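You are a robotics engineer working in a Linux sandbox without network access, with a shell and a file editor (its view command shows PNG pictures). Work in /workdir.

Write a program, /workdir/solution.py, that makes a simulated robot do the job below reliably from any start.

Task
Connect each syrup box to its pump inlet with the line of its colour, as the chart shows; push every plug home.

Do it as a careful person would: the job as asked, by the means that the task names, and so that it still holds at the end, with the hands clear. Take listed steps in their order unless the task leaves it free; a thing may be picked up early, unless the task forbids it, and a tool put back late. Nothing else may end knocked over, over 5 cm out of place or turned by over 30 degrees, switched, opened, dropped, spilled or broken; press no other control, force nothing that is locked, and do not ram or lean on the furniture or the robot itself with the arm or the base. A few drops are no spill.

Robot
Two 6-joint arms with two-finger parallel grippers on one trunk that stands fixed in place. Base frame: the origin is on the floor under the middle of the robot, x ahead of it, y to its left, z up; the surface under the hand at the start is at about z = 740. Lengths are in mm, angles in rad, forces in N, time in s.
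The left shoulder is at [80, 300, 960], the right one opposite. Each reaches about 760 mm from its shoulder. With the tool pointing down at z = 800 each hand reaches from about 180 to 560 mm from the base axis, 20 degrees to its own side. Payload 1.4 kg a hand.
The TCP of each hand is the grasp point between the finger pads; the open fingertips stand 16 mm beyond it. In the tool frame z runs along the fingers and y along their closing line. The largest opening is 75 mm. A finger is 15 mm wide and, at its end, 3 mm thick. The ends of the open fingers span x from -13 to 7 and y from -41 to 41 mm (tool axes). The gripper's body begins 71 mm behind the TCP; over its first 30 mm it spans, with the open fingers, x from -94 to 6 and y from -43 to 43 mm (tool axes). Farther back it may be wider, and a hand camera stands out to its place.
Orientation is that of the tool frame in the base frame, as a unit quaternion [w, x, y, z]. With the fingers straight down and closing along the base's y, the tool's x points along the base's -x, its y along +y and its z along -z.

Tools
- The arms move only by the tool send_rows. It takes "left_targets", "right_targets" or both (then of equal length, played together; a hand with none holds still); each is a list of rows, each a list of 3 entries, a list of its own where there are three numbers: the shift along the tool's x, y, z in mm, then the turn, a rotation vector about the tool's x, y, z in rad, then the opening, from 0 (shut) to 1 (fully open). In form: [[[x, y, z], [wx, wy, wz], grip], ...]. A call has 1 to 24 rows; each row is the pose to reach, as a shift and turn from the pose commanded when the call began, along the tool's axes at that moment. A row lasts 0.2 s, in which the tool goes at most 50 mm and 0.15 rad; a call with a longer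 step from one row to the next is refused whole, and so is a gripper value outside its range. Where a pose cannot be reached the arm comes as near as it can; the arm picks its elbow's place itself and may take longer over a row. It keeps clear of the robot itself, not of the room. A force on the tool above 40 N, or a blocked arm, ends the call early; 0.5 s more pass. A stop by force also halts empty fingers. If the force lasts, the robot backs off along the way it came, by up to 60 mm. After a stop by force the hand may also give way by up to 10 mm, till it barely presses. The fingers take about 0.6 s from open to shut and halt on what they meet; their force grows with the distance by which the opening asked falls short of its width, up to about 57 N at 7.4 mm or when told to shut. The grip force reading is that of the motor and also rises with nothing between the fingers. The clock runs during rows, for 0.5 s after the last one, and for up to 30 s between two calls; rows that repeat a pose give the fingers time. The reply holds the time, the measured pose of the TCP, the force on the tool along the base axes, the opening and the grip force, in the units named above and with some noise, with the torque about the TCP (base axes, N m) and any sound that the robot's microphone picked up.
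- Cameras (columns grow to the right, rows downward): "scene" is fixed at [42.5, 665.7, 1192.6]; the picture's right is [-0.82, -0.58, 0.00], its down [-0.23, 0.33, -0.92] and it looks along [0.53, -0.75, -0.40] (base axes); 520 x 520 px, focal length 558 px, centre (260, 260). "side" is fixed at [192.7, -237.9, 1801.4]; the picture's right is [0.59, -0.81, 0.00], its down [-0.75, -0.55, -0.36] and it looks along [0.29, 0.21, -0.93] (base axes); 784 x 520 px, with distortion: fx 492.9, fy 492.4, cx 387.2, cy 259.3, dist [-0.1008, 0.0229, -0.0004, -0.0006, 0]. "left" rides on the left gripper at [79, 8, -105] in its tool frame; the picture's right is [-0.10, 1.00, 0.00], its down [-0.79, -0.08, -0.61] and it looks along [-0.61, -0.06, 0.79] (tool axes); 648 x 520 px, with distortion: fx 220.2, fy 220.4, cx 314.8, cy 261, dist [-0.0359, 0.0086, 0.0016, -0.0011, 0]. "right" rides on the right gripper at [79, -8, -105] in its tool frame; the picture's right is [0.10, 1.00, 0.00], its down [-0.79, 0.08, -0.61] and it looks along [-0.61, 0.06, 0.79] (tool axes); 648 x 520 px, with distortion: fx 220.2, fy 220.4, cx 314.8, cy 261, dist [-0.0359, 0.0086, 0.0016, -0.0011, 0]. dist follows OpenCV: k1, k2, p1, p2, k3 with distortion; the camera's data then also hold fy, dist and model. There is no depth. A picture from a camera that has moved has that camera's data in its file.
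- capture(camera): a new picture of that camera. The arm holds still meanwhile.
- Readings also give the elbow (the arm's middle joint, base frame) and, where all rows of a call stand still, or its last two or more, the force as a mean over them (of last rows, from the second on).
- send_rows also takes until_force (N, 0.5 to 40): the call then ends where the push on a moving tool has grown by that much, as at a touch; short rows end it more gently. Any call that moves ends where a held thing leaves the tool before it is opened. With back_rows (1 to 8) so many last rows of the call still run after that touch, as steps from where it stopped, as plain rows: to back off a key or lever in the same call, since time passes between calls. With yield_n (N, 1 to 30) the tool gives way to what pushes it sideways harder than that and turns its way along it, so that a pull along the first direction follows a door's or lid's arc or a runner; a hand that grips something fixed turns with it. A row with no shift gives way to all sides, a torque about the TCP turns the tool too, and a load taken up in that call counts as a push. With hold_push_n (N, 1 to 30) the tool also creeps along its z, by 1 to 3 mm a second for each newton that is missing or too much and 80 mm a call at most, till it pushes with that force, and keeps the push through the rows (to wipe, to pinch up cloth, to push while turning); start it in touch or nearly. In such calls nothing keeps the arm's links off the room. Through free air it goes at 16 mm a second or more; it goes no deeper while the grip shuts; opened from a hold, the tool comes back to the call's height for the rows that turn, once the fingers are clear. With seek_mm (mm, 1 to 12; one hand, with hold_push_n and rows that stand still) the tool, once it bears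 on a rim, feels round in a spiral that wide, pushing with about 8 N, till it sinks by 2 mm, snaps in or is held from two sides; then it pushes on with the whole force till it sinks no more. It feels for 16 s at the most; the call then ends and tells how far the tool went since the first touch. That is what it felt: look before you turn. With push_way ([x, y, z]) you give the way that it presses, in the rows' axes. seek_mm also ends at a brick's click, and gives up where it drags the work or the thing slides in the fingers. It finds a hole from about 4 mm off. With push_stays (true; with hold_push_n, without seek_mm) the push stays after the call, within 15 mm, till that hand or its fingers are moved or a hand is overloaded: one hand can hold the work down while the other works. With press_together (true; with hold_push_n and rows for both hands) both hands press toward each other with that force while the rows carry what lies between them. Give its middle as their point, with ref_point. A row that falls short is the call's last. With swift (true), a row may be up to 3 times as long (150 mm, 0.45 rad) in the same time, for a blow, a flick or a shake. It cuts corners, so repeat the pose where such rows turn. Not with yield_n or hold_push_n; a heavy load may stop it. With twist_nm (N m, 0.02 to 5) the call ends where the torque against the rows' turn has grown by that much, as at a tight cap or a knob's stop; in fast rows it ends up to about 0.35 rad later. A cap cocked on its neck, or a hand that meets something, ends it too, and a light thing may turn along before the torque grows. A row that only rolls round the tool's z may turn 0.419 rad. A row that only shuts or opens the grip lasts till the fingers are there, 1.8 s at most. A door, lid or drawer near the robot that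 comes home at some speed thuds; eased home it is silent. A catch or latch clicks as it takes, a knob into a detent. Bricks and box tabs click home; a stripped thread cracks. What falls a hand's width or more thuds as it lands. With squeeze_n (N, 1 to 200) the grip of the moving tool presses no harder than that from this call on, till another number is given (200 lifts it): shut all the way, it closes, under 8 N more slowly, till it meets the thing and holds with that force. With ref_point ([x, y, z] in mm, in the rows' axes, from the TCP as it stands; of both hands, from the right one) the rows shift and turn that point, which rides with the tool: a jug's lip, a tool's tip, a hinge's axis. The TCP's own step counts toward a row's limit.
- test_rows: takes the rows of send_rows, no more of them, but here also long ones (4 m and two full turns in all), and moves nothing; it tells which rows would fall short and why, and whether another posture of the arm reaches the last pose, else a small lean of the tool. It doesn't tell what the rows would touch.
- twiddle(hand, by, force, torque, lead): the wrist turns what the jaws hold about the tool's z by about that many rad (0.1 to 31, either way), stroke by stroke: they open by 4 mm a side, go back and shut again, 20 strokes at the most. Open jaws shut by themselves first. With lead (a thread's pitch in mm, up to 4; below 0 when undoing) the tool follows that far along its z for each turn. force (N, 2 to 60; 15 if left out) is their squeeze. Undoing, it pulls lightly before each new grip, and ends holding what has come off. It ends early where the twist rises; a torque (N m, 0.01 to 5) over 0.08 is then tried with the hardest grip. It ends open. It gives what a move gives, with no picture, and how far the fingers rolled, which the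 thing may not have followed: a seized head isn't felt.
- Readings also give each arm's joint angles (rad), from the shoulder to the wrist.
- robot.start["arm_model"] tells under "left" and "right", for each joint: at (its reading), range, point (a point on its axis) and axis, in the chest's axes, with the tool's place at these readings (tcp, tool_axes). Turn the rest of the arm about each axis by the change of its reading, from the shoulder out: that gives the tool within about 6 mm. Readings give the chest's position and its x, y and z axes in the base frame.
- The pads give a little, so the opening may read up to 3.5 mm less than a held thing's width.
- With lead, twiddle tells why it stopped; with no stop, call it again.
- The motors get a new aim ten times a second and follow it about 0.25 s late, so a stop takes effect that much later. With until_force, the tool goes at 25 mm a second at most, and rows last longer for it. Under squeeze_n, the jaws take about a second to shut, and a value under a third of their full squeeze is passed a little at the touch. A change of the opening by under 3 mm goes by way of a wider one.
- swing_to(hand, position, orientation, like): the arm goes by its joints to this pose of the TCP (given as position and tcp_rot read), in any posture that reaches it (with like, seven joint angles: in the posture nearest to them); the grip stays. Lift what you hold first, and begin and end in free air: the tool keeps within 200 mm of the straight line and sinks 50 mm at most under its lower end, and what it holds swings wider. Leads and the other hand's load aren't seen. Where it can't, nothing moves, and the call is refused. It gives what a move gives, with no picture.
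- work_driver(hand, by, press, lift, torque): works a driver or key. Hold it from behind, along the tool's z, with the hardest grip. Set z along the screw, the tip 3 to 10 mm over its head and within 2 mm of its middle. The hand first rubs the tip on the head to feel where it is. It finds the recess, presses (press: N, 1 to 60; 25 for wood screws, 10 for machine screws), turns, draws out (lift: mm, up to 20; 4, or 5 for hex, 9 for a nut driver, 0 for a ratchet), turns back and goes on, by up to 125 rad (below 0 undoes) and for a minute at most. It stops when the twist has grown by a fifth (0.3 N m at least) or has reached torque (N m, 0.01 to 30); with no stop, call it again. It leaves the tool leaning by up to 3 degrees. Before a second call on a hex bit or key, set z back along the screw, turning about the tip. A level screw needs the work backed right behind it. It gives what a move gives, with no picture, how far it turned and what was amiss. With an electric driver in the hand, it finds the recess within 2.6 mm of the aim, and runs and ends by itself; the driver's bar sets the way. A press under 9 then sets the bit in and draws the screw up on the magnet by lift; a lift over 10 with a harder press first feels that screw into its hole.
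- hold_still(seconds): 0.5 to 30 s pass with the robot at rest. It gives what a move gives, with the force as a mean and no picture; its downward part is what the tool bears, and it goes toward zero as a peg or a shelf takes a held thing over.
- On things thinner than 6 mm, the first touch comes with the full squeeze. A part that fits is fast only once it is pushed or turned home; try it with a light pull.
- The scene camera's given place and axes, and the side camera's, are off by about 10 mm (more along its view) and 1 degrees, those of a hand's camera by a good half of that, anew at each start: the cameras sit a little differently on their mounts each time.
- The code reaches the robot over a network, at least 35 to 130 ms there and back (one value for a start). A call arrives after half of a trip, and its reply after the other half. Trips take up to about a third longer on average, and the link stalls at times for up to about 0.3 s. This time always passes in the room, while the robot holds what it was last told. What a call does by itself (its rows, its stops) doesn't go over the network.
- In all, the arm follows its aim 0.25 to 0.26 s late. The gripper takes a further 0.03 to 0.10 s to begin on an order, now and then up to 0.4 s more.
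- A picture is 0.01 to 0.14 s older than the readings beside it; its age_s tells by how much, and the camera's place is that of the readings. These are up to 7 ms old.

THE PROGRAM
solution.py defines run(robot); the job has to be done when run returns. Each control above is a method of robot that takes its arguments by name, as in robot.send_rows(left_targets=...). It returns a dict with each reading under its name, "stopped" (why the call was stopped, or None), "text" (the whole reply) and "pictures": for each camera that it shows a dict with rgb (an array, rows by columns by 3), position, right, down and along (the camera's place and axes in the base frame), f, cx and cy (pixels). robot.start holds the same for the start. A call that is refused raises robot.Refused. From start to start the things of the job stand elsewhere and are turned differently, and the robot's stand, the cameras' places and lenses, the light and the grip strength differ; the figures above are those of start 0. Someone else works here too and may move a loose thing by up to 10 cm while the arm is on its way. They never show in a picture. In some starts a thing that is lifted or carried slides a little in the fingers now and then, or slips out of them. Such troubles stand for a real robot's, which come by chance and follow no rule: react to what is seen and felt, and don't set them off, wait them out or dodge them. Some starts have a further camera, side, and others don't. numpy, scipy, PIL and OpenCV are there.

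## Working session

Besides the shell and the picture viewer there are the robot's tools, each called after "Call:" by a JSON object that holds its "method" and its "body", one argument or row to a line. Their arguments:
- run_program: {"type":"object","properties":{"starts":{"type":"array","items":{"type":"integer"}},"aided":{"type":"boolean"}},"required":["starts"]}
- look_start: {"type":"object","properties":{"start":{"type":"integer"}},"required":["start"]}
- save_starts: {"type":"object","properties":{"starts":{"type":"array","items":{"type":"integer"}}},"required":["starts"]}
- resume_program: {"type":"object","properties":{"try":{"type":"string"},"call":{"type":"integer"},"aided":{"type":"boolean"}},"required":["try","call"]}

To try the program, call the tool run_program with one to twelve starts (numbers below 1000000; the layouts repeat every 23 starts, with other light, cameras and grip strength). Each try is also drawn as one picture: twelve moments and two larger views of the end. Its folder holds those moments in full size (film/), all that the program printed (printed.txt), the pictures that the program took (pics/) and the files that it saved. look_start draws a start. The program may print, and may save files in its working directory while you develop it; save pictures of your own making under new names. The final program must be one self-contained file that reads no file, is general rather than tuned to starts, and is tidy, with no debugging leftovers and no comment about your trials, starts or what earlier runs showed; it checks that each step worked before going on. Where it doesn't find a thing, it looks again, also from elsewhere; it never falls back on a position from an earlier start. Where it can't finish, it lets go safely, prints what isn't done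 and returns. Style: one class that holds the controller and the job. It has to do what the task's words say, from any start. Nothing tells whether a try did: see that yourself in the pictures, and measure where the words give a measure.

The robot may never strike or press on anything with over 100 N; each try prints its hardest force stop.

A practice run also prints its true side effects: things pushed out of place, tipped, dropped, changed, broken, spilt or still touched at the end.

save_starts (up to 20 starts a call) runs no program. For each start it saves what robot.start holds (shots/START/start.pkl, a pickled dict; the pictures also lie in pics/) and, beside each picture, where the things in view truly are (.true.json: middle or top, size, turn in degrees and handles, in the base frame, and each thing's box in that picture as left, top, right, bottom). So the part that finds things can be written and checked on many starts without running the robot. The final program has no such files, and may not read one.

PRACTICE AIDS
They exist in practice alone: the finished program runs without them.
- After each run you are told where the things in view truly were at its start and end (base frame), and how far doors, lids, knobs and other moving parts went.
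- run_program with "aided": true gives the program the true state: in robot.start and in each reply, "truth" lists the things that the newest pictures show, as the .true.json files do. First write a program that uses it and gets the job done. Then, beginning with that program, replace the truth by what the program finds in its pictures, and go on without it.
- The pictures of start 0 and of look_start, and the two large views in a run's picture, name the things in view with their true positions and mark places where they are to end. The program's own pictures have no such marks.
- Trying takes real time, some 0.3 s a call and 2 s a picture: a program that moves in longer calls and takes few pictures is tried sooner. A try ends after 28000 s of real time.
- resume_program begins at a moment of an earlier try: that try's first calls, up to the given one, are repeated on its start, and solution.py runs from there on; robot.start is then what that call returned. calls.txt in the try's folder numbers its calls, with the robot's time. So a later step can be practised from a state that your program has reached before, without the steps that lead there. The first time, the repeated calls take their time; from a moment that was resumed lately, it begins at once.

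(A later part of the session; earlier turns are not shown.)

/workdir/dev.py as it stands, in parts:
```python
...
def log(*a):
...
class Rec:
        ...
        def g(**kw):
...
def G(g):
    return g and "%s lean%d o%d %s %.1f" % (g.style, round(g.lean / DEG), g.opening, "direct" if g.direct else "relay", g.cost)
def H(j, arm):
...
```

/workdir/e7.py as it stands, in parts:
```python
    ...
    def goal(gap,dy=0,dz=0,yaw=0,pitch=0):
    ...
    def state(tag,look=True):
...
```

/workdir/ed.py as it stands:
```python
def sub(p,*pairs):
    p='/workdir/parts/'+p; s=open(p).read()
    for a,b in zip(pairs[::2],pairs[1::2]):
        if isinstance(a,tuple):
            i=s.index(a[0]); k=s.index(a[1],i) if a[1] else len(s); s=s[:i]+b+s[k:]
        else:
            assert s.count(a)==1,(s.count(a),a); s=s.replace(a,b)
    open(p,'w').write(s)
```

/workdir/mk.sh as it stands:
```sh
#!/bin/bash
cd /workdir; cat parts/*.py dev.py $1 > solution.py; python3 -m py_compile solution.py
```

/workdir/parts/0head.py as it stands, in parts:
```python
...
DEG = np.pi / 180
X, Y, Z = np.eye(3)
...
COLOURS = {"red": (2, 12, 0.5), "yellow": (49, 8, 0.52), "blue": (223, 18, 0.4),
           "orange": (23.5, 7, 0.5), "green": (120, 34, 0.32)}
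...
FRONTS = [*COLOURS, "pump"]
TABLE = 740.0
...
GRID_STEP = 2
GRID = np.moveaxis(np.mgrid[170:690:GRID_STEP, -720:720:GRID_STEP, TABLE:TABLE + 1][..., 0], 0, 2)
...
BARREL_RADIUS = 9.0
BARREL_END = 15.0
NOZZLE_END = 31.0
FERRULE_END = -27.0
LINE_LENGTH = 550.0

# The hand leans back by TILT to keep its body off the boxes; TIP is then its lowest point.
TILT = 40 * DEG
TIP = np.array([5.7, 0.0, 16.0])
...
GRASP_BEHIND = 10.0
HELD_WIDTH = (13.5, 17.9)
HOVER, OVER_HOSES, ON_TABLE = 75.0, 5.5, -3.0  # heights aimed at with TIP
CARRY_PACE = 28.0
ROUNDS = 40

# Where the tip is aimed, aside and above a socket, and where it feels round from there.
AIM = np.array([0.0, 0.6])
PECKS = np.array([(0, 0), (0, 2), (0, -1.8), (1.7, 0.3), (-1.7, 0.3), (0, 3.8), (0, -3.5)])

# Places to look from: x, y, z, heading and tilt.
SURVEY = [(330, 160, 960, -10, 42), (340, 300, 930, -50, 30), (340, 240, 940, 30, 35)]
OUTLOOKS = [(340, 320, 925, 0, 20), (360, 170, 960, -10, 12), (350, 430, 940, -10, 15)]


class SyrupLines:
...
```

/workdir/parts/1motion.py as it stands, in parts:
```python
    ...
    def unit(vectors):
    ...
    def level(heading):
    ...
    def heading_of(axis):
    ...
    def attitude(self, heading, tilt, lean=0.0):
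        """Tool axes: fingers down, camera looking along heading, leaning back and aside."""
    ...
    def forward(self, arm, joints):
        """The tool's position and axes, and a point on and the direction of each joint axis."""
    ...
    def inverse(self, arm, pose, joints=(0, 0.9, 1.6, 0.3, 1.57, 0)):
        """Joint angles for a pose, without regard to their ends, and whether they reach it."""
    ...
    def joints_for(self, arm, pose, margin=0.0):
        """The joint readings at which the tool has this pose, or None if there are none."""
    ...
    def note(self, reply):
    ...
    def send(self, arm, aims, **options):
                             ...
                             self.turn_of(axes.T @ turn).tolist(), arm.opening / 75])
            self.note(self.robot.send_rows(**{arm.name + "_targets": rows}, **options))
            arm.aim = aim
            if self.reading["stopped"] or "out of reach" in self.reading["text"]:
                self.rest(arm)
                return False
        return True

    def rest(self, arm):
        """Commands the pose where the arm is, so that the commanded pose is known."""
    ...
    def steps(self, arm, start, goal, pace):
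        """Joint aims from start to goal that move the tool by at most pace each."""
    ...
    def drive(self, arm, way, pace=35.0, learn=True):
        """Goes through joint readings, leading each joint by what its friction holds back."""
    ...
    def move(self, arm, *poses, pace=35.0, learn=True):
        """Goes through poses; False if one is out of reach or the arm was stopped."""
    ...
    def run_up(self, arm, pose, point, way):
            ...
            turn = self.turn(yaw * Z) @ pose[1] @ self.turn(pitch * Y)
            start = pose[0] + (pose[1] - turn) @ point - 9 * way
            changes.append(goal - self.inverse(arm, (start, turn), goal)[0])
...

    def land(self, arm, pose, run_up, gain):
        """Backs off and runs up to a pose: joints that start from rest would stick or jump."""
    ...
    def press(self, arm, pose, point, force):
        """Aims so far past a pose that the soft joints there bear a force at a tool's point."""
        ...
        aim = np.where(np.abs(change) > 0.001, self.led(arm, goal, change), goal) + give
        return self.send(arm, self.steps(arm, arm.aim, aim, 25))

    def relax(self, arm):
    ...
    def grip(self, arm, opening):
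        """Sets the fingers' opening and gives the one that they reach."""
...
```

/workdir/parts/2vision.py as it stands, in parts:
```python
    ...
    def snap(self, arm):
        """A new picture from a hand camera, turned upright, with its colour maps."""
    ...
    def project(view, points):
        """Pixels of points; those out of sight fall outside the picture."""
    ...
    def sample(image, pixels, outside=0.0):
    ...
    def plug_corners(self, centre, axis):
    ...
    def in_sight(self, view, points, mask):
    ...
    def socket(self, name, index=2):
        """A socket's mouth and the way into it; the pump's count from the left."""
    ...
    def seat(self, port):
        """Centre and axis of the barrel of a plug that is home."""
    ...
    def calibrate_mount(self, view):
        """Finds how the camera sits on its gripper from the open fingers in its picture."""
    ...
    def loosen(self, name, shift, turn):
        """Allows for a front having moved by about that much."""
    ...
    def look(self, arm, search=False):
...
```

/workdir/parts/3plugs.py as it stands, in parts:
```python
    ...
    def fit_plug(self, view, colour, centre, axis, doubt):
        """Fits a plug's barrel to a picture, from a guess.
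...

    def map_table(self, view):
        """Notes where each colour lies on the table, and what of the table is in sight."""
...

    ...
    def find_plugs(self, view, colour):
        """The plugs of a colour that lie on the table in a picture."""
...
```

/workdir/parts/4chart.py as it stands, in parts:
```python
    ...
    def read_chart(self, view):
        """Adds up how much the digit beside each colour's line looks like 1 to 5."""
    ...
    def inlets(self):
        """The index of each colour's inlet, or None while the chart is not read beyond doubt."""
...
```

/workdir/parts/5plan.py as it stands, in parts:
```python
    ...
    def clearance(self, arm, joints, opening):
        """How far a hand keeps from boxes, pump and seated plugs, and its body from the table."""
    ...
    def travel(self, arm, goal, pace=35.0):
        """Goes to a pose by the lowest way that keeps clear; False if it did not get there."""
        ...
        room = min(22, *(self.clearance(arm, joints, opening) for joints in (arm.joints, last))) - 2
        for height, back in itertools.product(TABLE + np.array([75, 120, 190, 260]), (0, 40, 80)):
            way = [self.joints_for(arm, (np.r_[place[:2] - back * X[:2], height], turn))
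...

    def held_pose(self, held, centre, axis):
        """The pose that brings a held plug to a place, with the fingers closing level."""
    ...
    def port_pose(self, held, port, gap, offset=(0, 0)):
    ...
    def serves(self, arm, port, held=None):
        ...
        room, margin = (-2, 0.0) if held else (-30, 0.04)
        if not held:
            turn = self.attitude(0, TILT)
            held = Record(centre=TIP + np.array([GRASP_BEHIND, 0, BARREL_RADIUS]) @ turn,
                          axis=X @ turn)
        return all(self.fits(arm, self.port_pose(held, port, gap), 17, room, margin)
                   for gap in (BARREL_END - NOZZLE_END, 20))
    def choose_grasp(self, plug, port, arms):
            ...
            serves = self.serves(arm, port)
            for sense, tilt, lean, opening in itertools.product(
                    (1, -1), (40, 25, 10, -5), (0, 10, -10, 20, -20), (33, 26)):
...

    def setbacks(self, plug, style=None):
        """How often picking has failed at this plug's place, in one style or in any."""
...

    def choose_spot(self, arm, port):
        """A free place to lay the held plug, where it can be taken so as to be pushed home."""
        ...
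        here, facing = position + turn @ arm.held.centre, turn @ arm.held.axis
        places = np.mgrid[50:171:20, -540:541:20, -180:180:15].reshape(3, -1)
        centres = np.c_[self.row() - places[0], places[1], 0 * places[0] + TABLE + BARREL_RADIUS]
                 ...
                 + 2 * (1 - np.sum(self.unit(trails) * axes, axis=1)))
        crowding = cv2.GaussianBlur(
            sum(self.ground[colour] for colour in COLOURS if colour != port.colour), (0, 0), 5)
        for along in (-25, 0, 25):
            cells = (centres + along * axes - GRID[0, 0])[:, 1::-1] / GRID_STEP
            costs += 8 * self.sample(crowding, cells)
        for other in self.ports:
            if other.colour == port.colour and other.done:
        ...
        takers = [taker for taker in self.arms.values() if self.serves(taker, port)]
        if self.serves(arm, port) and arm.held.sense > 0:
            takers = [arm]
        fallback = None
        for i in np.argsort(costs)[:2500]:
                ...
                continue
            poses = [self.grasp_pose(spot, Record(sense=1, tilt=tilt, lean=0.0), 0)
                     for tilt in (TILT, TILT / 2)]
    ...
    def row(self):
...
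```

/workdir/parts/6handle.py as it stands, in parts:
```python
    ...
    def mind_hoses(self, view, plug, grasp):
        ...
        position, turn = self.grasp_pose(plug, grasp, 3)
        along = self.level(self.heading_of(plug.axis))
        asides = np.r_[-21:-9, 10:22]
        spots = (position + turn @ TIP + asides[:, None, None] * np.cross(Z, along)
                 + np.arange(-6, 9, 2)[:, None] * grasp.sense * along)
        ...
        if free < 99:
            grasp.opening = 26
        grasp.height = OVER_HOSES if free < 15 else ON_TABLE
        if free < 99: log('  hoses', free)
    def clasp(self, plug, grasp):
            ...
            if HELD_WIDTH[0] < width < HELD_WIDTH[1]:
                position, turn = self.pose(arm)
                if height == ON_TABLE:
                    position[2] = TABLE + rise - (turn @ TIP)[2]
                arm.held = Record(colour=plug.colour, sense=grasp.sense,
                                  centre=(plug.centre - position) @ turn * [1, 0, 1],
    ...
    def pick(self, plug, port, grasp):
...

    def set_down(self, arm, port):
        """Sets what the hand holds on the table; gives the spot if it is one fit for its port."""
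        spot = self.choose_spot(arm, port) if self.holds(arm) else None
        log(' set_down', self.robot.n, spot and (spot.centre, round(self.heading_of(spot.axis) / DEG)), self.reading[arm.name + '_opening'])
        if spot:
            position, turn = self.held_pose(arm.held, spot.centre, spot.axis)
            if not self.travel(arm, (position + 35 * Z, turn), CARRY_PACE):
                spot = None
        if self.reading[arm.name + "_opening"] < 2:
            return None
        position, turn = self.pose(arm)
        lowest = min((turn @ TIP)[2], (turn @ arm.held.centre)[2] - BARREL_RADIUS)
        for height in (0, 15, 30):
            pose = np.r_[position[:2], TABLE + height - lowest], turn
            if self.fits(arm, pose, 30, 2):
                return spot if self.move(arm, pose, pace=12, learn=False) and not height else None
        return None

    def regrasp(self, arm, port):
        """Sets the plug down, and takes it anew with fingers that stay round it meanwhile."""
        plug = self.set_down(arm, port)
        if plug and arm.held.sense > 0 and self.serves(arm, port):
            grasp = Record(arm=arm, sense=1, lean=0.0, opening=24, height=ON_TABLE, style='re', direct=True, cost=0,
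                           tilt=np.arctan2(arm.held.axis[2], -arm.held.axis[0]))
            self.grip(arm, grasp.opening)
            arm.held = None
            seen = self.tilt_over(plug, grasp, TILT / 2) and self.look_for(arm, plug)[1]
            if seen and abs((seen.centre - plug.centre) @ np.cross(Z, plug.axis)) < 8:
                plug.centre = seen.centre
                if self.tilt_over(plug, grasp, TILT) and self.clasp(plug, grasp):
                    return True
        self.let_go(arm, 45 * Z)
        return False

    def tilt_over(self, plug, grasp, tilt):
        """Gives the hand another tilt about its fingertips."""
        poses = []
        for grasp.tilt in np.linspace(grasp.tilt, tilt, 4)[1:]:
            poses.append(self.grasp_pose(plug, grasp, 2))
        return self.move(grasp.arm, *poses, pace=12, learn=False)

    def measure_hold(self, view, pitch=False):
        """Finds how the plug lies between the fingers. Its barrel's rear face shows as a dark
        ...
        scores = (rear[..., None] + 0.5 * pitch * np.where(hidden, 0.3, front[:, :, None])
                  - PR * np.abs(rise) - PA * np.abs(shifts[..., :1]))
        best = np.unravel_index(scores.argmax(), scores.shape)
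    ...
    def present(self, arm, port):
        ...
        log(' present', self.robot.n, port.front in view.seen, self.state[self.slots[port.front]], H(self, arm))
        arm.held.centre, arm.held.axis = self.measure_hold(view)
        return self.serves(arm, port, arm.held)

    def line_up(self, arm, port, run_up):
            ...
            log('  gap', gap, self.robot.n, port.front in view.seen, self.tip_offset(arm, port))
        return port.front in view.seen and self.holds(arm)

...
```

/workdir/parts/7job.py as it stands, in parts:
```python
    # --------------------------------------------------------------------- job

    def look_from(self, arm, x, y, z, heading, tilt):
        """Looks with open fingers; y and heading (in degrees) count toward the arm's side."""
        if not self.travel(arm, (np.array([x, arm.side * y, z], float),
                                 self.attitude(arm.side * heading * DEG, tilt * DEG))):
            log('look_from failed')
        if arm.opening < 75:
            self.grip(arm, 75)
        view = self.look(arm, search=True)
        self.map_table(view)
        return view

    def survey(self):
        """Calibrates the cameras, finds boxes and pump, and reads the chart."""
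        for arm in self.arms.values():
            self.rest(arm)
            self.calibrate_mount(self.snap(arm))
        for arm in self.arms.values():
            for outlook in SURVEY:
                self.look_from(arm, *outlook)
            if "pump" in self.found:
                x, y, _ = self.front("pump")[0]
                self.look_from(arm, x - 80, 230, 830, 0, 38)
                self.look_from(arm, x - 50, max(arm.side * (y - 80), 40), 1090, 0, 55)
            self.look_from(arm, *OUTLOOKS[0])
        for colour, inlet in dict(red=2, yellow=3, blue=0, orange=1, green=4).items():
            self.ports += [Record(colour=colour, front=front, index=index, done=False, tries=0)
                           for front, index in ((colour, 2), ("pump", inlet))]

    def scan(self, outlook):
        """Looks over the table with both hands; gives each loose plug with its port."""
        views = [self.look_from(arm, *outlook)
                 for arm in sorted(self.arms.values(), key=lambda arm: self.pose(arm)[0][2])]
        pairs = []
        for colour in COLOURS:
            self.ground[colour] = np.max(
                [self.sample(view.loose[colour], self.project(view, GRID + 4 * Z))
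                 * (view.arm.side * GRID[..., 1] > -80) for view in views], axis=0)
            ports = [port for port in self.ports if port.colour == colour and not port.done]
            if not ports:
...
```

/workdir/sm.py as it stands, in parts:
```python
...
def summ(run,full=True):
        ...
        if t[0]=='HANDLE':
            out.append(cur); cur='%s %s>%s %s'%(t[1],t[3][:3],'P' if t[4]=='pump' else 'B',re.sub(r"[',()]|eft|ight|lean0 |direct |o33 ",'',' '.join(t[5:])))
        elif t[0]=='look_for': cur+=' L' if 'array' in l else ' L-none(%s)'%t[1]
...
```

```bash
cd /workdir && cat > /tmp/p.py <<'E'
from ed import sub
sub('0head.py',('# Where the tip is aimed','# Places to look'),'''# Where the tip is aimed, aside and above a socket, and where it feels round from there.
# It is run OVERRUN past the socket's face, and so slides down that by a few mm.
AIM = np.array([0.0, 1.6])
PECKS = np.array([(0, 0), (0, -2.2), (2, 0), (-2, 0), (0, 3), (1.8, -3), (-1.8, -3),
                  (2, 3), (-2, 3), (0, 6), (0, -5.5), (4, 0), (-4, 0)])
OVERRUN = 5.0

''','ROUNDS = 40\n','TIME_LIMIT = 1800.0\n',
'OUTLOOKS = [(340, 320, 925, 0, 20), (360, 170, 960, -10, 12), (350, 430, 940, -10, 15)]',
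'''OUTLOOKS = [(340, 320, 925, 0, 20), (360, 170, 960, -10, 12), (350, 430, 940, -10, 15)]
FARTHER_OUT = [(330, 450, 980, 0, 40), (330, 120, 1020, -25, 30), (330, 330, 1020, 15, 30)]''')
sub('1motion.py','''            self.note(self.robot.send_rows(**{arm.name + "_targets": rows}, **options))
            arm.aim = aim
            if self.reading["stopped"] or "out of reach" in self.reading["text"]:
''','''            try:
                self.note(self.robot.send_rows(**{arm.name + "_targets": rows}, **options))
                failed = self.reading["stopped"] or "out of reach" in self.reading["text"]
            except self.robot.Refused:
                failed = True
            arm.aim = aim
            if failed:
''','- 9 * way','- 12 * way',
'self.steps(arm, arm.aim, aim, 25))','self.steps(arm, arm.aim, aim, 25), swift=True)')
sub('3plugs.py','    def map_table','''    def plug_at(self, view, port):
        """The best fit of a plug that sticks in a port, home or not."""
        centre, axis = self.seat(port)
        return max((self.fit_plug(view, port.colour, centre - out * axis, axis,
                                  (4, 1.5, 1, 0.04, 0.04)) for out in (2, 10)),
                   key=lambda plug: plug.fit)

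    def map_table''')
sub('5plan.py',('        for height, back in itertools','    def held_pose'),'''        ways = [[self.joints_for(arm, (np.r_[place[:2] - back * X[:2], TABLE + height], turn))
                 for place, turn in (start, goal) if place[2] < TABLE + height - 10 or back]
                for height, back in itertools.product((HOVER, 120, 190, 260), (0, 40, 80))]
        for way in sorted(ways, key=lambda way: sum(joints is None for joints in way)):
            way = [joints for joints in way if joints is not None] + [last]
            if all(self.clearance(arm, joints, opening) > room
                   for a, b in zip([arm.joints, *way], way) for joints in self.steps(arm, a, b, 20)):
                return (self.drive(arm, way, pace)
                        and np.linalg.norm(self.pose(arm)[0] - goal[0]) < 20)
        log(' NO WAY', self.robot.n, start[0], goal[0], room)
        return False

    def squared(self, plug, grasp):
        """Centre and axis of a lying plug once fingers that close askew have turned it."""
        axis = self.level(self.heading_of(plug.axis) + grasp.skew)
        return plug.centre + 7 * (axis - plug.axis), axis

    def grasp_pose(self, plug, grasp, height):
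        """The pose with the fingertips round a lying plug and so high over the table."""
        centre, axis = self.squared(plug, grasp)
        heading = self.heading_of(grasp.sense * axis)
        turn = self.attitude(heading, grasp.tilt, grasp.lean)
        up = -self.attitude(heading, 0, grasp.lean)[:, 2]
        tips = centre - GRASP_BEHIND * grasp.tilt / TILT * self.level(heading)
        return tips + up * (TABLE + height - tips[2]) / up[2] - turn @ TIP, turn

    def ideal_hold(self, colour):
        turn = self.attitude(0, TILT)
        return Record(colour=colour, axis=X @ turn,
                      centre=TIP + np.array([GRASP_BEHIND, 0, BARREL_RADIUS]) @ turn)

''',('        if not held:\n','        return all(self.fits(arm, self.port_pose'),'''        held = held or self.ideal_hold(port.colour)
''',('            for sense, tilt, lean, opening','    def setbacks'),'''            for sense, tilt, lean, (skew, opening) in itertools.product(
                    (1, -1), (40, 25, 10, -5), (0, 10, -10, 20, -20),
                    ((0, 33), (0, 26), (13, 35), (-13, 35), (26, 39), (-26, 39))):
                style = arm.name, sense, tilt
                direct = serves and sense == 1 and tilt * DEG == TILT
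                cost = (abs(lean) + abs(skew)) / 30 + (opening < 30) / 2
                if not direct:
                    cost += 3 + abs(tilt - 25) / 50 + (sense < 0) + (not serves) / 2
                options.append(Record(
                    arm=arm, sense=sense, tilt=tilt * DEG, lean=lean * DEG, skew=skew * DEG,
                    opening=opening, direct=direct, style=style,
                    cost=cost + 2 * self.setbacks(plug, style)))
        beyond = set()
        for grasp in sorted(options, key=lambda option: option.cost):
            if (grasp.style, grasp.skew) in beyond:
                continue
            poses = [self.grasp_pose(plug, grasp, height) for height in (0, 35, HOVER)]
            if not grasp.lean and not self.fits(grasp.arm, poses[0], 0, -np.inf, -0.2):
                beyond.add((grasp.style, grasp.skew))
            elif all(self.fits(grasp.arm, pose, grasp.opening, 1 if grasp.opening < 30 else 4, 0.02)
                     for pose in poses):
                return grasp
        return None

''',('        position, turn = self.pose(arm)\n        here, facing','        places'),'''        here, facing = arm.held.lay.centre, arm.held.lay.axis
''','np.mgrid[50:171:20,','np.mgrid[50:191:20,',
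('        crowding = cv2','        for along in (-25, 0'),'''        crowding = self.crowding(port.colour)
''',('        if self.serves(arm, port) and arm.held.sense','        fallback = None'),'',
('            poses = [self.grasp_pose(spot','                return spot'),'''            poses = [self.grasp_pose(spot, Record(sense=1, tilt=TILT, lean=0.0, skew=skew), 0)
                     for skew in (0.2, -0.2)]
            if any(self.fits(taker, pose, 35, 8, 0.1) for taker in takers for pose in poses):
''','    def choose_spot','''    def crowding(self, colour):
        """How much of the other lines lies round each cell of the grid."""
        return cv2.GaussianBlur(sum(self.ground[other] for other in COLOURS if other != colour),
                                (0, 0), 10 / GRID_STEP)

    def choose_spot''')
sub('6handle.py','PR * np.abs(rise) - PA * np.abs(shifts[..., :1]))','0.01 * np.abs(rise) - np.abs(shifts) @ [[0.008], [0], [0.005]])',
'''        along = self.level(self.heading_of(plug.axis))
        asides = np.r_[-21:-9, 10:22]
''','''        along = self.squared(plug, grasp)[1]
        asides = np.outer((1, -1), np.arange(10, grasp.opening / 2 + 5)).ravel()
''','            grasp.opening = 26\n','            grasp.opening = 26 + 17 * abs(grasp.skew)\n',
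('                arm.held = Record(colour=plug.colour, sense','                break'),'''                centre, axis = self.squared(plug, grasp)
                arm.held = Record(colour=plug.colour, lay=plug,
                                  centre=(centre - position) @ turn * [1, 0, 1],
                                  axis=self.unit(axis @ turn * [1, 0, 1]))
''',('    def set_down','    def measure_hold'),'''    def set_down(self, arm, port):
        """Lays what the hand holds on the table, if it can where it suits its port."""
        spot = self.choose_spot(arm, port) if self.holds(arm) else None
        log(' set_down', self.robot.n, spot and (spot.centre, round(self.heading_of(spot.axis) / DEG)), self.reading[arm.name + '_opening'])
        if spot:
            position, turn = self.held_pose(arm.held, spot.centre, spot.axis)
            self.travel(arm, (position + 35 * Z, turn), CARRY_PACE)
        position, turn = self.pose(arm)
        lowest = min((turn @ TIP)[2], (turn @ arm.held.centre)[2] - BARREL_RADIUS)
        for height in (0, 15, 30):
            pose = np.r_[position[:2], TABLE + height - lowest], turn
            if self.reading[arm.name + "_opening"] > 2 and self.fits(arm, pose, 30, 2):
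                self.move(arm, pose, pace=12, learn=False)
                break
        self.let_go(arm, 45 * Z)

    def tug(self, colour, end):
        """Pinches a line near an end that cannot be taken, and draws that into the open."""
        own = cv2.GaussianBlur(self.ground[colour], (0, 0), 1.5)
        dx, dy = np.gradient(own)
        across = np.arctan2(*(cv2.GaussianBlur(product, (0, 0), 4)
                              for product in (2 * dx * dy, dx * dx - dy * dy))) / 2
        costs = np.abs(np.linalg.norm(GRID - end, axis=2) - 70) + 1500 * self.crowding(colour)
        for centre, _ in self.failed:
            costs += 80 * (np.linalg.norm(GRID - centre, axis=2) < 25)
        middle = self.row() - 130
        cells = np.argwhere((own > 0.55) & (np.abs(GRID[..., 0] - middle) < 110))
        cells = sorted(map(tuple, cells), key=lambda cell: costs[cell])[:800:8]
        for cell, arm, sense, tilt in itertools.product(cells, self.arms.values(), (1, -1), (0.1, TILT)):
            hose = Record(centre=GRID[cell], axis=self.level(across[cell] + np.pi / 2))
            grasp = Record(sense=sense, tilt=tilt, lean=0.0, skew=0.0)
            position, turn = self.grasp_pose(hose, grasp, 0)
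            pull = 70 * self.unit(hose.centre - end) * [1, 1, 0] + (middle - end[0]) * X
            pull[0] = np.clip(hose.centre[0] + pull[0], middle - 70, middle + 60) - hose.centre[0]
            over, drawn = (position + HOVER * Z, turn), (position + pull + 25 * Z, turn)
            if not all(self.fits(arm, pose, 36, 4, 0.02) for pose in ((position, turn), over, drawn)):
                continue
            log('TUG', self.robot.n, colour, end, hose.centre, pull, arm.name)
            self.failed.append((hose.centre, None))
            self.make_way(arm, position, drawn[0])
            arm.opening = 36
            if self.travel(arm, over):
                self.move(arm, (position + ON_TABLE * Z, turn), pace=12, learn=False)
                if self.grip(arm, 0) > 2:
                    self.move(arm, (position + 40 * Z, turn), drawn,
                              (position + pull + 6 * Z, turn), pace=15, learn=False)
                log('  width', self.reading[arm.name + '_opening'])
                self.let_go(arm, 45 * Z)
            return

''','        arm.held.centre, arm.held.axis = self.measure_hold(view)\n','        self.measure_hold(view)\n',
('        return port.front in view.seen and self.holds',None),'''        self.measure_hold(view, pitch=True)
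        return port.front in view.seen and self.holds(arm)

    def touch(self, arm, port, offset, run_up):
        """Runs the plug's tip against a socket, and so learns how far off the plug is held."""
        for _ in range(4):
            if not self.land(arm, self.port_pose(arm.held, port, -OVERRUN, offset), run_up, 0):
                break
            depth = self.tip_offset(arm, port)[0]
            log('  peck', self.robot.n, offset, self.tip_offset(arm, port))
            sight = arm.held.centre - arm.camera[0]
            arm.held.centre = arm.held.centre - depth * sight / (sight @ arm.held.axis)
            if depth < OVERRUN - 1.7:
                return self.holds(arm)
        return False

    def bear(self, arm, port, offset, force):
        """Pushes the held plug along its port with a force; gives its tip's offset then."""
        pose = self.port_pose(arm.held, port, -self.tip_offset(arm, port)[0], offset)
        self.press(arm, pose, arm.held.centre + NOZZLE_END * arm.held.axis,
                   force * self.socket(port.front, port.index)[1])
        log('   F', force, self.tip_offset(arm, port), self.reading[arm.name + '_force'], self.snapped)
        return self.tip_offset(arm, port)

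    def push(self, arm, port, offset, entered=False):
        """Pushes harder and harder till the plug snaps home; False if it would not go in."""
        force, depths, self.snapped = 3.0, [self.tip_offset(arm, port)[0]], False
        while force < 25 and len(depths) < 25 and self.holds(arm) and not self.snapped:
            depth, *aside = self.bear(arm, port, offset, force)
            depths.append(depth)
            entered = entered or depth - depths[1] > 3.1
            if force >= 10 and not entered:
                break
            offset = aside + np.clip(offset - aside, -2.5, 2.5)
            force += 3.5 * (depth - depths[-2] < 3.5)
        self.relax(arm)
        port.done = self.snapped
        return entered or port.done

    def sticks(self, arm, port):
        """Whether the held plug withstands a light pull."""
        before = self.tip_offset(arm, port)
        after = self.bear(arm, port, before[1:], -2.5)
        self.relax(arm)
        return before[0] - after[0] < 4.5

    def leave(self, arm, port):
        """Lets go of a plug in its port; a box may have slid back under the push."""
        self.follow(port, self.tip_offset(arm, port)[0] - NOZZLE_END + BARREL_END)
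        self.let_go(arm, 30 * Z - 12 * self.socket(port.front, port.index)[1])

    def follow(self, port, slide):
        if port.front != "pump":
            way = self.socket(port.front)[1]
            self.state[self.slots[port.front]][:2] += max(slide, 0) * way[:2]
            self.loosen(port.front, 5, 0.08)

    def plug_in(self, arm, port):
        """Feels for the socket with the held plug and pushes it in, or else draws it back."""
        if not self.present(arm, port):
            return
        run_up = self.run_up(arm, self.port_pose(arm.held, port, 0),
                             arm.held.centre + NOZZLE_END * arm.held.axis,
                             self.socket(port.front, port.index)[1])
        lined_up = False
        for count, offset in enumerate(AIM + PECKS, 1):
            if not ((lined_up or self.line_up(arm, port, run_up))
                    and self.touch(arm, port, offset, run_up)):
                break
            gave_way = self.push(arm, port, offset)
            depth = self.tip_offset(arm, port)[0]
            if port.done or gave_way and self.sticks(arm, port) or not self.holds(arm):
                return self.leave(arm, port)
            lined_up = not gave_way and count % 5
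            if gave_way:
                self.follow(port, depth)
                if not self.present(arm, port):
                    break
        self.move(arm, self.port_pose(arm.held, port, 30), pace=12)

    def push_home(self, port):
        """Takes hold of a plug that sticks in its port, and pushes it home."""
        arm = max(self.arms.values(), key=lambda arm: arm.side * self.seat(port)[0][1])
        held = self.ideal_hold(port.colour)
        log('HANDLE', self.robot.n, self.reading['clock'], port.colour, port.front, 'push_home')
        self.make_way(arm, self.seat(port)[0])
        arm.opening = 32
        if not self.travel(arm, self.port_pose(held, port, 15, (0, 45))):
            return
        self.loosen(port.front, 2, 0.02)
        plug = self.plug_at(self.look(arm), port)
        log('  at', plug.fit, plug.centre - self.seat(port)[0])
        position, turn = self.held_pose(held, plug.centre - 2 * plug.axis, self.seat(port)[1])
        if plug.fit < 0.4 or not self.move(arm, (position + 25 * Z, turn), (position, turn), pace=10):
            return
        if HELD_WIDTH[0] < self.grip(arm, 0) < HELD_WIDTH[1] + 1:
            arm.held = held
            self.push(arm, port, self.tip_offset(arm, port)[1:], entered=True)
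            port.pushes += 1
        self.let_go(arm, 30 * Z - 12 * plug.axis)

''')
open('parts/7job.py','w').write('''    # --------------------------------------------------------------------- job

    def station(self, arm, x, y, z, heading, tilt):
        """Goes to a place over the table; y and heading (in degrees) count toward its side."""
        return self.travel(arm, (np.array([x, arm.side * y, z], float),
                                 self.attitude(arm.side * heading * DEG, tilt * DEG)))

    def make_way(self, arm, *places):
        """Takes the other hand aside if an arm is to go far over to its side."""
        for other in self.arms.values():
            reach = max(other.side * place[1] for place in places)
            if other is not arm and other.side * self.pose(other)[0][1] < reach + 280:
                self.station(other, 340, min(reach + 320, 500), 940, 0, 15)

    def look_from(self, arm, *place):
        if self.station(arm, *place) and arm.opening < 75:
            self.grip(arm, 75)
        view = self.look(arm, search=True)
        self.map_table(view)
        return view

    def survey(self):
        """Calibrates the cameras, finds boxes and pump, and reads the chart."""
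        for arm in self.arms.values():
            self.rest(arm)
            for place in SURVEY:
                if self.calibrate_mount(self.snap(arm)):
                    break
                self.station(arm, *place)
        for attempt, places in enumerate((SURVEY, FARTHER_OUT, SURVEY)):
            for arm in self.arms.values():
                for place in places:
                    self.look_from(arm, *place)
                if "pump" in self.found:
                    x, y, _ = self.front("pump")[0]
                    self.look_from(arm, x - 80, 230, 830, 0, 38)
                    if not self.inlets():
                        aside = max(arm.side * (y - 80), 40) + 50 * attempt
                        self.read_chart(self.look_from(arm, x - 50, aside, 1090, 0, 60))
                self.look_from(arm, *OUTLOOKS[0])
            if self.inlets() and len(self.found) == len(FRONTS):
                break
        for colour, inlet in (self.inlets() or {}).items():
            self.ports += [Record(colour=colour, front=front, index=index, done=False,
                                  filled=False, missed=0, tries=0, pushes=0)
                           for front, index in ((colour, 2), ("pump", inlet))
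                           if colour in self.found]

    def check_port(self, views, port):
        """Notes whether a plug sticks in a port; one that is seen to be gone is to do again."""
        centre = self.seat(port)[0]
        fits = [self.plug_at(view, port).fit for view in views
                if np.linalg.norm(centre - view.eye) < 520
                and self.in_sight(view, self.plug_corners(*self.seat(port)), view.hand).all()]
        if fits:
            port.filled = max(fits) > 0.45
            port.missed = port.missed + 1 if port.done and max(fits) < 0.12 else 0
            if port.missed: log('  missed', port.colour, port.front, fits)
            if port.missed > 1:
                port.done = False

    def scan(self, outlook):
        """Looks over the table with both hands; gives each loose plug with its port."""
        views = [self.look_from(arm, *outlook)
                 for arm in sorted(self.arms.values(), key=lambda arm: self.pose(arm)[0][2])]
        for port in self.ports:
            self.check_port(views, port)
        pairs = []
        for colour in COLOURS:
            self.ground[colour] = np.max(
                [self.sample(view.loose[colour], self.project(view, GRID + 4 * Z))
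                 * (view.arm.side * GRID[..., 1] > -80) for view in views], axis=0)
            ports = [port for port in self.ports
                     if port.colour == colour and not (port.done or port.filled)]
            if not ports:
                continue
            seen = [plug for view in views for plug in self.find_plugs(view, colour)]
            plugs = []
            for plug in sorted(seen, key=lambda plug: plug.distance / 2000 - plug.quality):
                if plug.quality > 0.7 and all(
                        np.linalg.norm(plug.centre - other.centre) > 25 for other in plugs):
                    plugs.append(plug)
            plugs = plugs[:len(ports)]
            order = min(itertools.permutations(ports), key=lambda order: sum(
                (plug.centre[1] - self.seat(port)[0][1]) ** 2 for plug, port in zip(plugs, order)))
            pairs += zip(plugs, order)
        return pairs

    def choose(self, pairs):
        """The plug to take next, with its port and its grasp or None.

        First come plugs that other lines might push off the table or against a front.
        """
        options = []
        for plug, port in pairs:
            if self.setbacks(plug) > 4:
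                continue
            grasp = None
            if self.setbacks(plug) != 2:
                grasp = self.choose_grasp(plug, port, self.arms.values())
            log('   ?', plug.colour, port.front, plug.centre.round(), round(self.heading_of(plug.axis) / DEG), round(plug.quality, 2), G(grasp))
            covers = sum(np.all(np.abs(other.centre - self.seat(port)[0] + 30 * X)[:2] < 65)
                         for other, _ in pairs if other is not plug)
            out = self.row() - plug.centre[0]
            cost = ((grasp.cost + 4 * covers * grasp.direct if grasp else 4.5)
                    + 1.5 * port.tries + 2 * self.setbacks(plug) + 6 * max(1.2 - plug.quality, 0)
                    + (port.front != "pump") - 1.5 * (out < 80) - np.clip((out - 160) / 10, 0, 3.5))
            options.append((cost, plug, port, grasp))
        return min(options, key=lambda option: option[0])[1:] if options else None

    def handle(self, plug, port, grasp):
        """Takes a plug and pushes it home, or else brings it where it is easier to take."""
        if not grasp:
            self.failed.append((plug.centre, None))
            return self.tug(plug.colour, plug.centre)
        arm, style = grasp.arm, grasp.style
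        log('HANDLE', self.robot.n, self.reading['clock'], plug.colour, port.front, G(grasp))
        self.make_way(arm, plug.centre, self.seat(port)[0])
        grasp = self.pick(plug, port, grasp)
        if not grasp:
            self.failed.append((plug.centre, style))
            log(' PICK FAILED')
        else:
            port.tries += 1 if grasp.direct else 0.3
            if grasp.direct:
                self.plug_in(arm, port)
                log(' DONE' if port.done else ' INSERT FAILED', self.robot.n)
        if arm.held:
            self.set_down(arm, port)

    def fish(self, port, pairs):
        """Tugs at a line whose plug for a port is not in sight, far from its other end."""
        port.tries += 1
        line = GRID[(cv2.GaussianBlur(self.ground[port.colour], (0, 0), 1.5) > 0.5)
                    & (GRID[..., 0] < self.row())]
        others = [self.seat(other)[0] for other in self.ports
                  if other.colour == port.colour and other is not port]
        others += [plug.centre for plug, other in pairs
                   if other.colour == port.colour and other is not port]
        if len(line):
            self.tug(port.colour, line[np.linalg.norm(line - others[-1], axis=1).argmax()])

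    def work(self):
        """Looks and acts by turns; where there is nothing to take, it looks from elsewhere."""
        idle = 0
        while self.reading["clock"] < TIME_LIMIT and idle < 5 * len(OUTLOOKS):
            pairs = self.scan(OUTLOOKS[idle % len(OUTLOOKS)])
            left = [port for port in self.ports if not port.done and port.pushes < 3]
            if not left and not any(port.missed for port in self.ports):
                return
            stuck = [port for port in left if port.filled and port.tries < 8]
            choice = None if stuck else self.choose(pairs)
            idle = 0 if stuck or choice else idle + 1
            if stuck:
                stuck[0].tries += 1
                self.push_home(stuck[0])
            elif choice:
                self.handle(*choice)
            elif left and idle % len(OUTLOOKS) == 1 and idle > 1:
                self.fish(min(left, key=lambda port: port.tries), pairs)

    def finish(self):
        """Takes the hands clear and tells what is not done."""
        for arm in self.arms.values():
            if self.pose(arm)[0][2] < TABLE + 150:
                self.station(arm, *OUTLOOKS[0])
        missing = [f"{name} front not found" for name in FRONTS if name not in self.found]
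        if not self.inlets():
            missing.append("chart not read")
        missing += [f"{port.colour} line not home in " + ("the pump" if port.front == "pump" else "its box")
                    for port in self.ports if not port.done]
        print("Not done: " + "; ".join(missing) if missing else "Every plug snapped home.")

    def run(self):
        try:
            self.survey()
            log((self.state[26:].reshape(6,3)*[1,1,57.3]).round().tolist(), self.inlets())
            self.work()
        finally:
            self.finish()
''')
E
PYTHONPATH=. python3 /tmp/p.py
cat > e9.py <<'E'
def run(robot):
    global TIME_LIMIT
    TIME_LIMIT=800
    r=Rec(robot); j=r.job=SyrupLines(r)
    try: j.run()
    except Exception: log(traceback.format_exc())
    log('END',j.reading['clock'],[(p.colour,p.front) for p in j.ports if not p.done])
E
sed -i 's/"%s lean%d o%d %s %.1f" % (g.style, round(g.lean \/ DEG),/"%s lean%d sk%d o%d %s %.1f" % (g.style, round(g.lean \/ DEG), round(g.skew \/ DEG),/' dev.py
sed -i 's/lean0 |direct/lean0 |sk0 |direct/' sm.py
cat > t_port.py <<'E'
from replay import *
import time
S.log=lambda *a:None
for run in sorted(glob.glob('runs/'+sys.argv[1])):
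    start,C=calls(run[5:]); cs=caps(C); D=[];U=[]
    for a,b in zip(cs,cs[1:]):
        if a<28 or C[a][1]['camera']==C[b][1]['camera'] or min(C[n-1][2].get(C[n][1]['camera']+'_opening',0) for n in (a,b))<70: continue
        j,va=view_at(start,C,a); j,vb=view_at(start,C,b); t=time.time()
        for p in j.ports:
            fits=[j.plug_at(v,p).fit for v in (va,vb) if np.linalg.norm(j.seat(p)[0]-v.eye)<520 and j.in_sight(v,j.plug_corners(*j.seat(p)),v.hand).all()]
            (D if p.done else U).append((round(float(max(fits,default=-1)),2),b,p.colour[:3]+p.front[0]))
        t=time.time()-t
    print(run,len(D),'unseen',sum(d[0]<0 for d in D),'med',np.median([d[0] for d in D]),'done low',[d for d in sorted(D) if d[0]>=0][:8],'\n   undone high',sorted(U)[-5:],t)
E
python3 t_port.py '013*'
```

```text
runs/013_start0 63 unseen 10 med 0.77 done low [(0.56, 374, 'blup'), (0.56, 404, 'blup'), (0.67, 404, 'orap'), (0.69, 345, 'grep'), (0.69, 374, 'blub'), (0.71, 326, 'blub'), (0.71, 345, 'blub'), (0.71, 345, 'orap')] 
   undone high [(0.0, 326, 'orao'), (0.0, 345, 'blup'), (0.0, 345, 'orao'), (0.0, 374, 'orao'), (0.04, 32, 'grep')] 0.24597907066345215
runs/013_start1 58 unseen 15 med 0.73 done low [(0.58, 781, 'yelp'), (0.6, 807, 'yelp'), (0.65, 421, 'yelp'), (0.65, 751, 'yelp'), (0.67, 781, 'grep'), (0.69, 358, 'yelp'), (0.69, 428, 'greg'), (0.69, 689, 'yelp')] 
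   undone high [(0.04, 242, 'yelp'), (0.08, 264, 'yelp'), (0.12, 32, 'yelp'), (0.17, 185, 'yelp'), (0.19, 214, 'yelp')] 0.18744254112243652
runs/013_start3 86 unseen 2 med 0.71 done low [(0.56, 188, 'yelp'), (0.58, 196, 'grep'), (0.58, 225, 'yelp'), (0.6, 97, 'yelp'), (0.6, 196, 'yelp'), (0.6, 325, 'grep'), (0.6, 381, 'orao'), (0.6, 409, 'orao')] 
   undone high [(0.0, 439, 'redr'), (0.0, 458, 'redr'), (0.0, 458, 'yely'), (0.0, 496, 'redr'), (0.15, 30, 'yelp')] 0.2671380043029785
runs/013_start4 116 unseen 4 med 0.81 done low [(0.46, 491, 'blup'), (0.5, 483, 'yelp'), (0.5, 485, 'yelp'), (0.56, 479, 'blup'), (0.58, 416, 'blup'), (0.6, 432, 'blup'), (0.6, 495, 'grep'), (0.6, 495, 'yelp')] 
   undone high [(0.0, 487, 'yely'), (0.0, 489, 'yely'), (0.0, 491, 'yely'), (0.0, 493, 'yely'), (0.0, 495, 'yely')] 0.3528890609741211
```

```bash
cd /workdir && cat > /tmp/p.py <<'E'
from ed import sub
sub('7job.py','max(fits) > 0.45','max(fits) > SEEN')
sub('0head.py','LINE_LENGTH = 550.0\n','LINE_LENGTH = 550.0\nSEEN = 0.36  # the share of its outline at which a plug in a socket counts as seen\n')
sub('6handle.py','''        if plug.fit < 0.4 or not self.move(arm, (position + 25 * Z, turn), (position, turn), pace=10):
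''','''        port.filled = plug.fit > SEEN
        if not (port.filled and self.move(arm, (position + 25 * Z, turn), (position, turn), pace=10)):
''','''        self.follow(port, self.tip_offset(arm, port)[0] - NOZZLE_END + BARREL_END)
''','''        port.filled = True
        self.follow(port, self.tip_offset(arm, port)[0] - NOZZLE_END + BARREL_END)
''')
E
PYTHONPATH=. python3 /tmp/p.py
cat > t_mock.py <<'E'
from replay import *
import time
from scipy.spatial.transform import Rotation
def mock(run,a,b):
    start,C=calls(run); j,vr=view_at(start,C,b); j,arm=at(start,C,a,j); vl=j.look(arm,True); j,_=at(start,C,b,j)
    V={v.arm.name:v for v in (vl,vr)}
    for v in V.values(): j.map_table(v)
    j.ports=[S.Record(colour=c,front=f,index=i,done=False,tries=0,filled=False,missed=0,pushes=0) for c,k in dict(red=2, yellow=3, blue=0, orange=1, green=4).items() for f,i in((c,2),('pump',k))]
    j.ground={}; j.failed=[]; j.chart=np.eye(5)[[2,3,0,1,4]]
    def look(arm,search=False): v=V[arm.name]; v.seen=set(S.FRONTS); return v
    j.look=look; r=j.robot; r.k=0
    def send_rows(**kw):
        h=[k for k in kw if k.endswith('targets')][0][:-8]; arm=j.arms[h]; rows=kw[h+'_targets']; o,A=j.forward(arm,arm.aim)[:2]
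        P=np.array([[0,0,0]]+[x[0] for x in rows]); assert np.linalg.norm(np.diff(P,axis=0),axis=1).max()<50
        P,R=o+A@rows[-1][0],A@j.turn(rows[-1][1]); q=j.inverse(arm,(P,R),arm.aim)[0]; r.n+=1
        q=arm.joints if kw.get('swift') else np.clip(arm.joints,q-arm.lead[1],q-arm.lead[0]); P,R=j.forward(arm,q)[:2]; x,y,z,w=Rotation.from_matrix(R).as_quat()
        if kw.get('swift'): r.k+=1
        return {'clock':j.reading['clock']+.2*len(rows)+.6,'stopped':None,'text':'','heard':'snap' if kw.get('swift') and r.k%8==0 else None,h+'_position':P,h+'_tcp_rot':[w,x,y,z],h+'_joint angles':np.insert(q,2,0),h+'_opening':max(16.5,rows[-1][2]*75)}
    r.send_rows=send_rows; j.measure_hold=lambda *a,**k:None
    return j
if __name__=='__main__':
    for s in [15,3]:
        j=mock('011_start%d'%s,14,24); t=time.time()
        pairs=j.scan(S.OUTLOOKS[0]); c=j.choose(pairs); print('T',time.time()-t); 
        t0=j.touch; j.touch=lambda *a:t0(*a) or True
        S.log=lambda *a: a[0].strip() in('peck','F') or print(*a)
        j.handle(*c); print('T',time.time()-t); j.scan(S.OUTLOOKS[0])
        p,port=pairs[7]; j.handle(p,port,None); print('T',time.time()-t); j.scan(S.OUTLOOKS[1]); j.fish(pairs[0][1],pairs[1:]);j.scan(S.OUTLOOKS[2])
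        p,port=pairs[0]; g=j.choose_grasp(p,port,j.arms.values()); g=j.pick(p,port,g); t=time.time(); j.set_down(g.arm,port); print('T',time.time()-t)
        S.SEEN=-1; j.push_home(port); S.SEEN=.36
        for pl in S.FARTHER_OUT+[(495,40,1090,0,60),(445,140,1090,0,60)]: print([j.station(a,*pl) for a in j.arms.values()],end='')
        j.finish()
E
python3 t_mock.py 2>&1 | cut -c1-170
```

```text
   ? red pump [ 367. -159.  749.] -84 1.41 (('left', 1, 40), 0, 33, True, 0.0)
   ? red red [319. 435. 749.] 84 1.32 (('left', 1, 40), 0, 33, True, 0.0)
   ? yellow pump [ 448. -344.  749.] -97 1.35 (('right', 1, 40), 20, 35, True, 1.1)
   ? yellow yellow [480. 252. 749.] 85 1.3 (('left', 1, 40), -20, 35, True, 1.1)
   ? blue blue [ 298. -152.  749.] -96 1.41 (('left', 1, 40), 0, 33, True, 0.0)
   ? blue pump [410. 433. 749.] 78 1.4 (('left', 1, 40), 0, 33, True, 0.0)
   ? orange pump [467. 388. 749.] 88 1.36 (('left', 1, 40), -10, 33, True, 0.3)
   ? orange orange [ 487. -211.  749.] -86 1.17 None
   ? green green [ 329. -257.  749.] -88 1.41 (('right', 1, 40), 0, 35, True, 0.4)
   ? green pump [292. 341. 749.] 93 1.37 (('left', 1, 40), 0, 33, True, 0.0)
T 2.026865243911743
HANDLE 2 35.199999999999996 green pump (('left', 1, 40), 0, 33, True, 0.0)
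 look_for 3 [(array([0., 0., 0.]), 93, np.float64(1.37), np.float64(0.75))]
  hoses 12.0
  clasp 6 (('left', 1, 40), 0, 26.0, True, 0.0) 5.5 [-0.  0. -0.] width 16.5
 present 8 True [503.71 104.76  -0.02] 
  gap 11 10 True [-11.    0.    1.6]
  gap 5 11 True [-5.   0.   1.6]
 DONE 36
T 2.3422603607177734
  missed green pump [np.float64(0.0), np.float64(0.0)]
TUG 39 orange [ 486.52 -210.87  748.96] [454.  92. 740.] [-122.34   69.57   -0.  ] left
  width 16.5
T 4.18639874458313
  missed green pump [np.float64(0.0), np.float64(0.0)]
TUG 48 red [ 364. -172.  740.] [ 364. -102.  740.] [ 7.65 70.    0.  ] left
  width 16.5
 look_for 60 []
Traceback (most recent call last):
  File "/workdir/t_mock.py", line 29, in <module>
    p,port=pairs[0]; g=j.choose_grasp(p,port,j.arms.values()); g=j.pick(p,port,g); t=time.time(); j.set_down(g.arm,port); print('T',time.time()-t)
                                                                                                             ^^^^^
AttributeError: 'NoneType' object has no attribute 'arm'
```

```bash
cd /workdir && cat > /tmp/p.py <<'E'
from ed import sub
sub('6handle.py','1500 * self.crowding','900 * self.crowding')
sub('5plan.py','''            cells = (centres + along * axes - GRID[0, 0])[:, 1::-1] / GRID_STEP
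            costs += 8 * self.sample(crowding, cells)
''','''            costs += 8 * self.on_grid(crowding, centres + along * axes)
''','    def choose_spot','''    def on_grid(self, values, points):
        return self.sample(values, (np.atleast_2d(points) - GRID[0, 0])[:, 1::-1] / GRID_STEP)

    def choose_spot''')
sub('7job.py','''                    + (port.front != "pump")''','''                    + 5 * self.on_grid(self.crowding(plug.colour), plug.centre - 8 * plug.axis)[0]
                    + (port.front != "pump")''')
E
PYTHONPATH=. python3 /tmp/p.py; sed -i 's/p,port=pairs\[0\]; g=/p,port=pairs[2]; g=/' t_mock.py; python3 t_mock.py 2>&1 | grep -v "missed\|gap" | cut -c1-150 | tail -n +11; ./mk.sh e9.py
```

```text
T 2.0389564037323
HANDLE 2 35.199999999999996 green pump (('left', 1, 40), 0, 33, True, 0.0)
 look_for 3 [(array([0., 0., 0.]), 93, np.float64(1.37), np.float64(0.75))]
  hoses 12.0
  clasp 6 (('left', 1, 40), 0, 26.0, True, 0.0) 5.5 [-0.  0. -0.] width 16.5
 present 8 True [503.71 104.76  -0.02] 
 DONE 36
T 2.343001127243042
TUG 39 orange [ 486.52 -210.87  748.96] [454. 244. 740.] [-119.86   69.81   -0.  ] left
  width 16.5
T 4.750195503234863
TUG 48 red [ 364. -172.  740.] [ 364. -102.  740.] [ 7.65 70.    0.  ] left
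  width 16.5
 look_for 59 [(array([0., 0., 0.]), -97, np.float64(1.35), np.float64(0.7))]
  clasp 62 (('right', 1, 40), 20, 35, True, np.float64(1.1)) -3.0 [-0.13  0.04  0.07] width 16.5
 set_down 63 (array([ 391.65, -360.  ,  749.  ]), -90) 16.5
T 0.27196788787841797
HANDLE 67 166.9999999999998 yellow pump push_home
  at 0.125 [-19.58   2.14  -1.43]
[np.True_, np.True_][np.True_, np.True_][np.True_, np.True_][np.True_, np.True_][np.True_, np.True_]Not done: red line not home in its box; red line n
   ? red red [423. 112. 749.] 92 1.45 (('left', 1, 40), 0, 39, True, 0.9)
   ? red pump [ 436. -488.  749.] -84 1.33 (('right', 1, 40), 0, 33, True, 0.0)
   ? yellow yellow [510. 183. 749.] 91 1.42 (('left', 1, 40), -10, 35, True, 0.8)
   ? yellow pump [ 507. -417.  749.] -86 1.36 (('right', 1, 40), 10, 33, True, 0.3)
   ? blue pump [368.  80. 749.] 92 1.41 (('right', 1, 40), 0, 33, True, 0.0)
   ? blue blue [ 382. -522.  749.] -89 1.38 (('right', 1, 40), 0, 33, True, 0.0)
   ? orange pump [465. 207. 749.] 88 1.43 (('left', 1, 40), 0, 35, True, 0.4)
   ? orange orange [ 452. -393.  749.] -92 1.29 (('right', 1, 40), 0, 33, True, 0.0)
   ? green pump [411. 230. 749.] 85 1.42 (('left', 1, 25), 0, 33, False, 3.5)
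   ? green green [ 534. -334.  749.] -58 1.32 (('right', 1, 40), 20, 26, True, 1.2)
T 1.3655400276184082
HANDLE 2 35.4 blue pump (('right', 1, 40), 0, 33, True, 0.0)
 look_for 4 [(array([ 0.19, -3.2 , -0.05]), 90, np.float64(1.33), np.float64(0.67))]
  clasp 7 (('right', 1, 40), 0, 33, True, 0.0) -3.0 [ 0.27  0.33 -0.02] width 16.5
 present 9 True [555.86 -44.45  -0.01] 
 DONE 37
T 1.7388339042663574
TUG 40 orange [ 452.41 -393.37  748.92] [ 468. -410.  740.] [ 14.78 -47.56  -0.  ] right
  width 16.5
T 3.111995220184326
TUG 49 red [418. 126. 740.] [426.  56. 740.] [ 12.73 -69.55   0.  ] left
  width 16.5
 look_for 61 [(array([0., 0., 0.]), 91, np.float64(1.42), np.float64(0.83))]
  clasp 64 (('left', 1, 40), -10, 35, True, np.float64(0.8)) -3.0 [-0.04  0.01 -0.02] width 16.5
 set_down 65 (array([502.78, 180.  , 749.  ]), 75) 16.5
T 0.1196448802947998
HANDLE 69 169.39999999999975 yellow yellow push_home
  at 0.0 [-2.    0.02  0.  ]
[np.True_, np.True_][np.True_, np.True_][np.True_, np.True_][np.True_, np.True_][np.True_, np.True_]Not done: red line not home in its box; red line n
```

```bash
cd /workdir && cat > /tmp/p.py <<'E'
from ed import sub
sub('6handle.py','''        costs = np.abs(np.linalg.norm(GRID - end, axis=2) - 70) + 900 * self.crowding(colour)
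''','''        distances = np.linalg.norm(GRID - end, axis=2)
        costs = distances + 400 * self.crowding(colour)
''','(own > 0.55) & (np.abs','(own > 0.55) & (distances > 50) & (np.abs')
E
PYTHONPATH=. python3 /tmp/p.py; python3 t_mock.py 2>&1 | grep "TUG\|Error"; ./mk.sh e9.py
```

```text
TUG 39 orange [ 486.52 -210.87  748.96] [456. 232. 740.] [-119.68   69.82   -0.  ] left
TUG 48 red [ 364. -172.  740.] [ 366. -122.  740.] [10.45 69.94  0.  ] left
TUG 40 orange [ 452.41 -393.37  748.92] [ 456. -152.  740.] [-28.6   69.94  -0.  ] left
TUG 50 red [418. 126. 740.] [428.  76. 740.] [ 18.51 -68.64   0.  ] left
```

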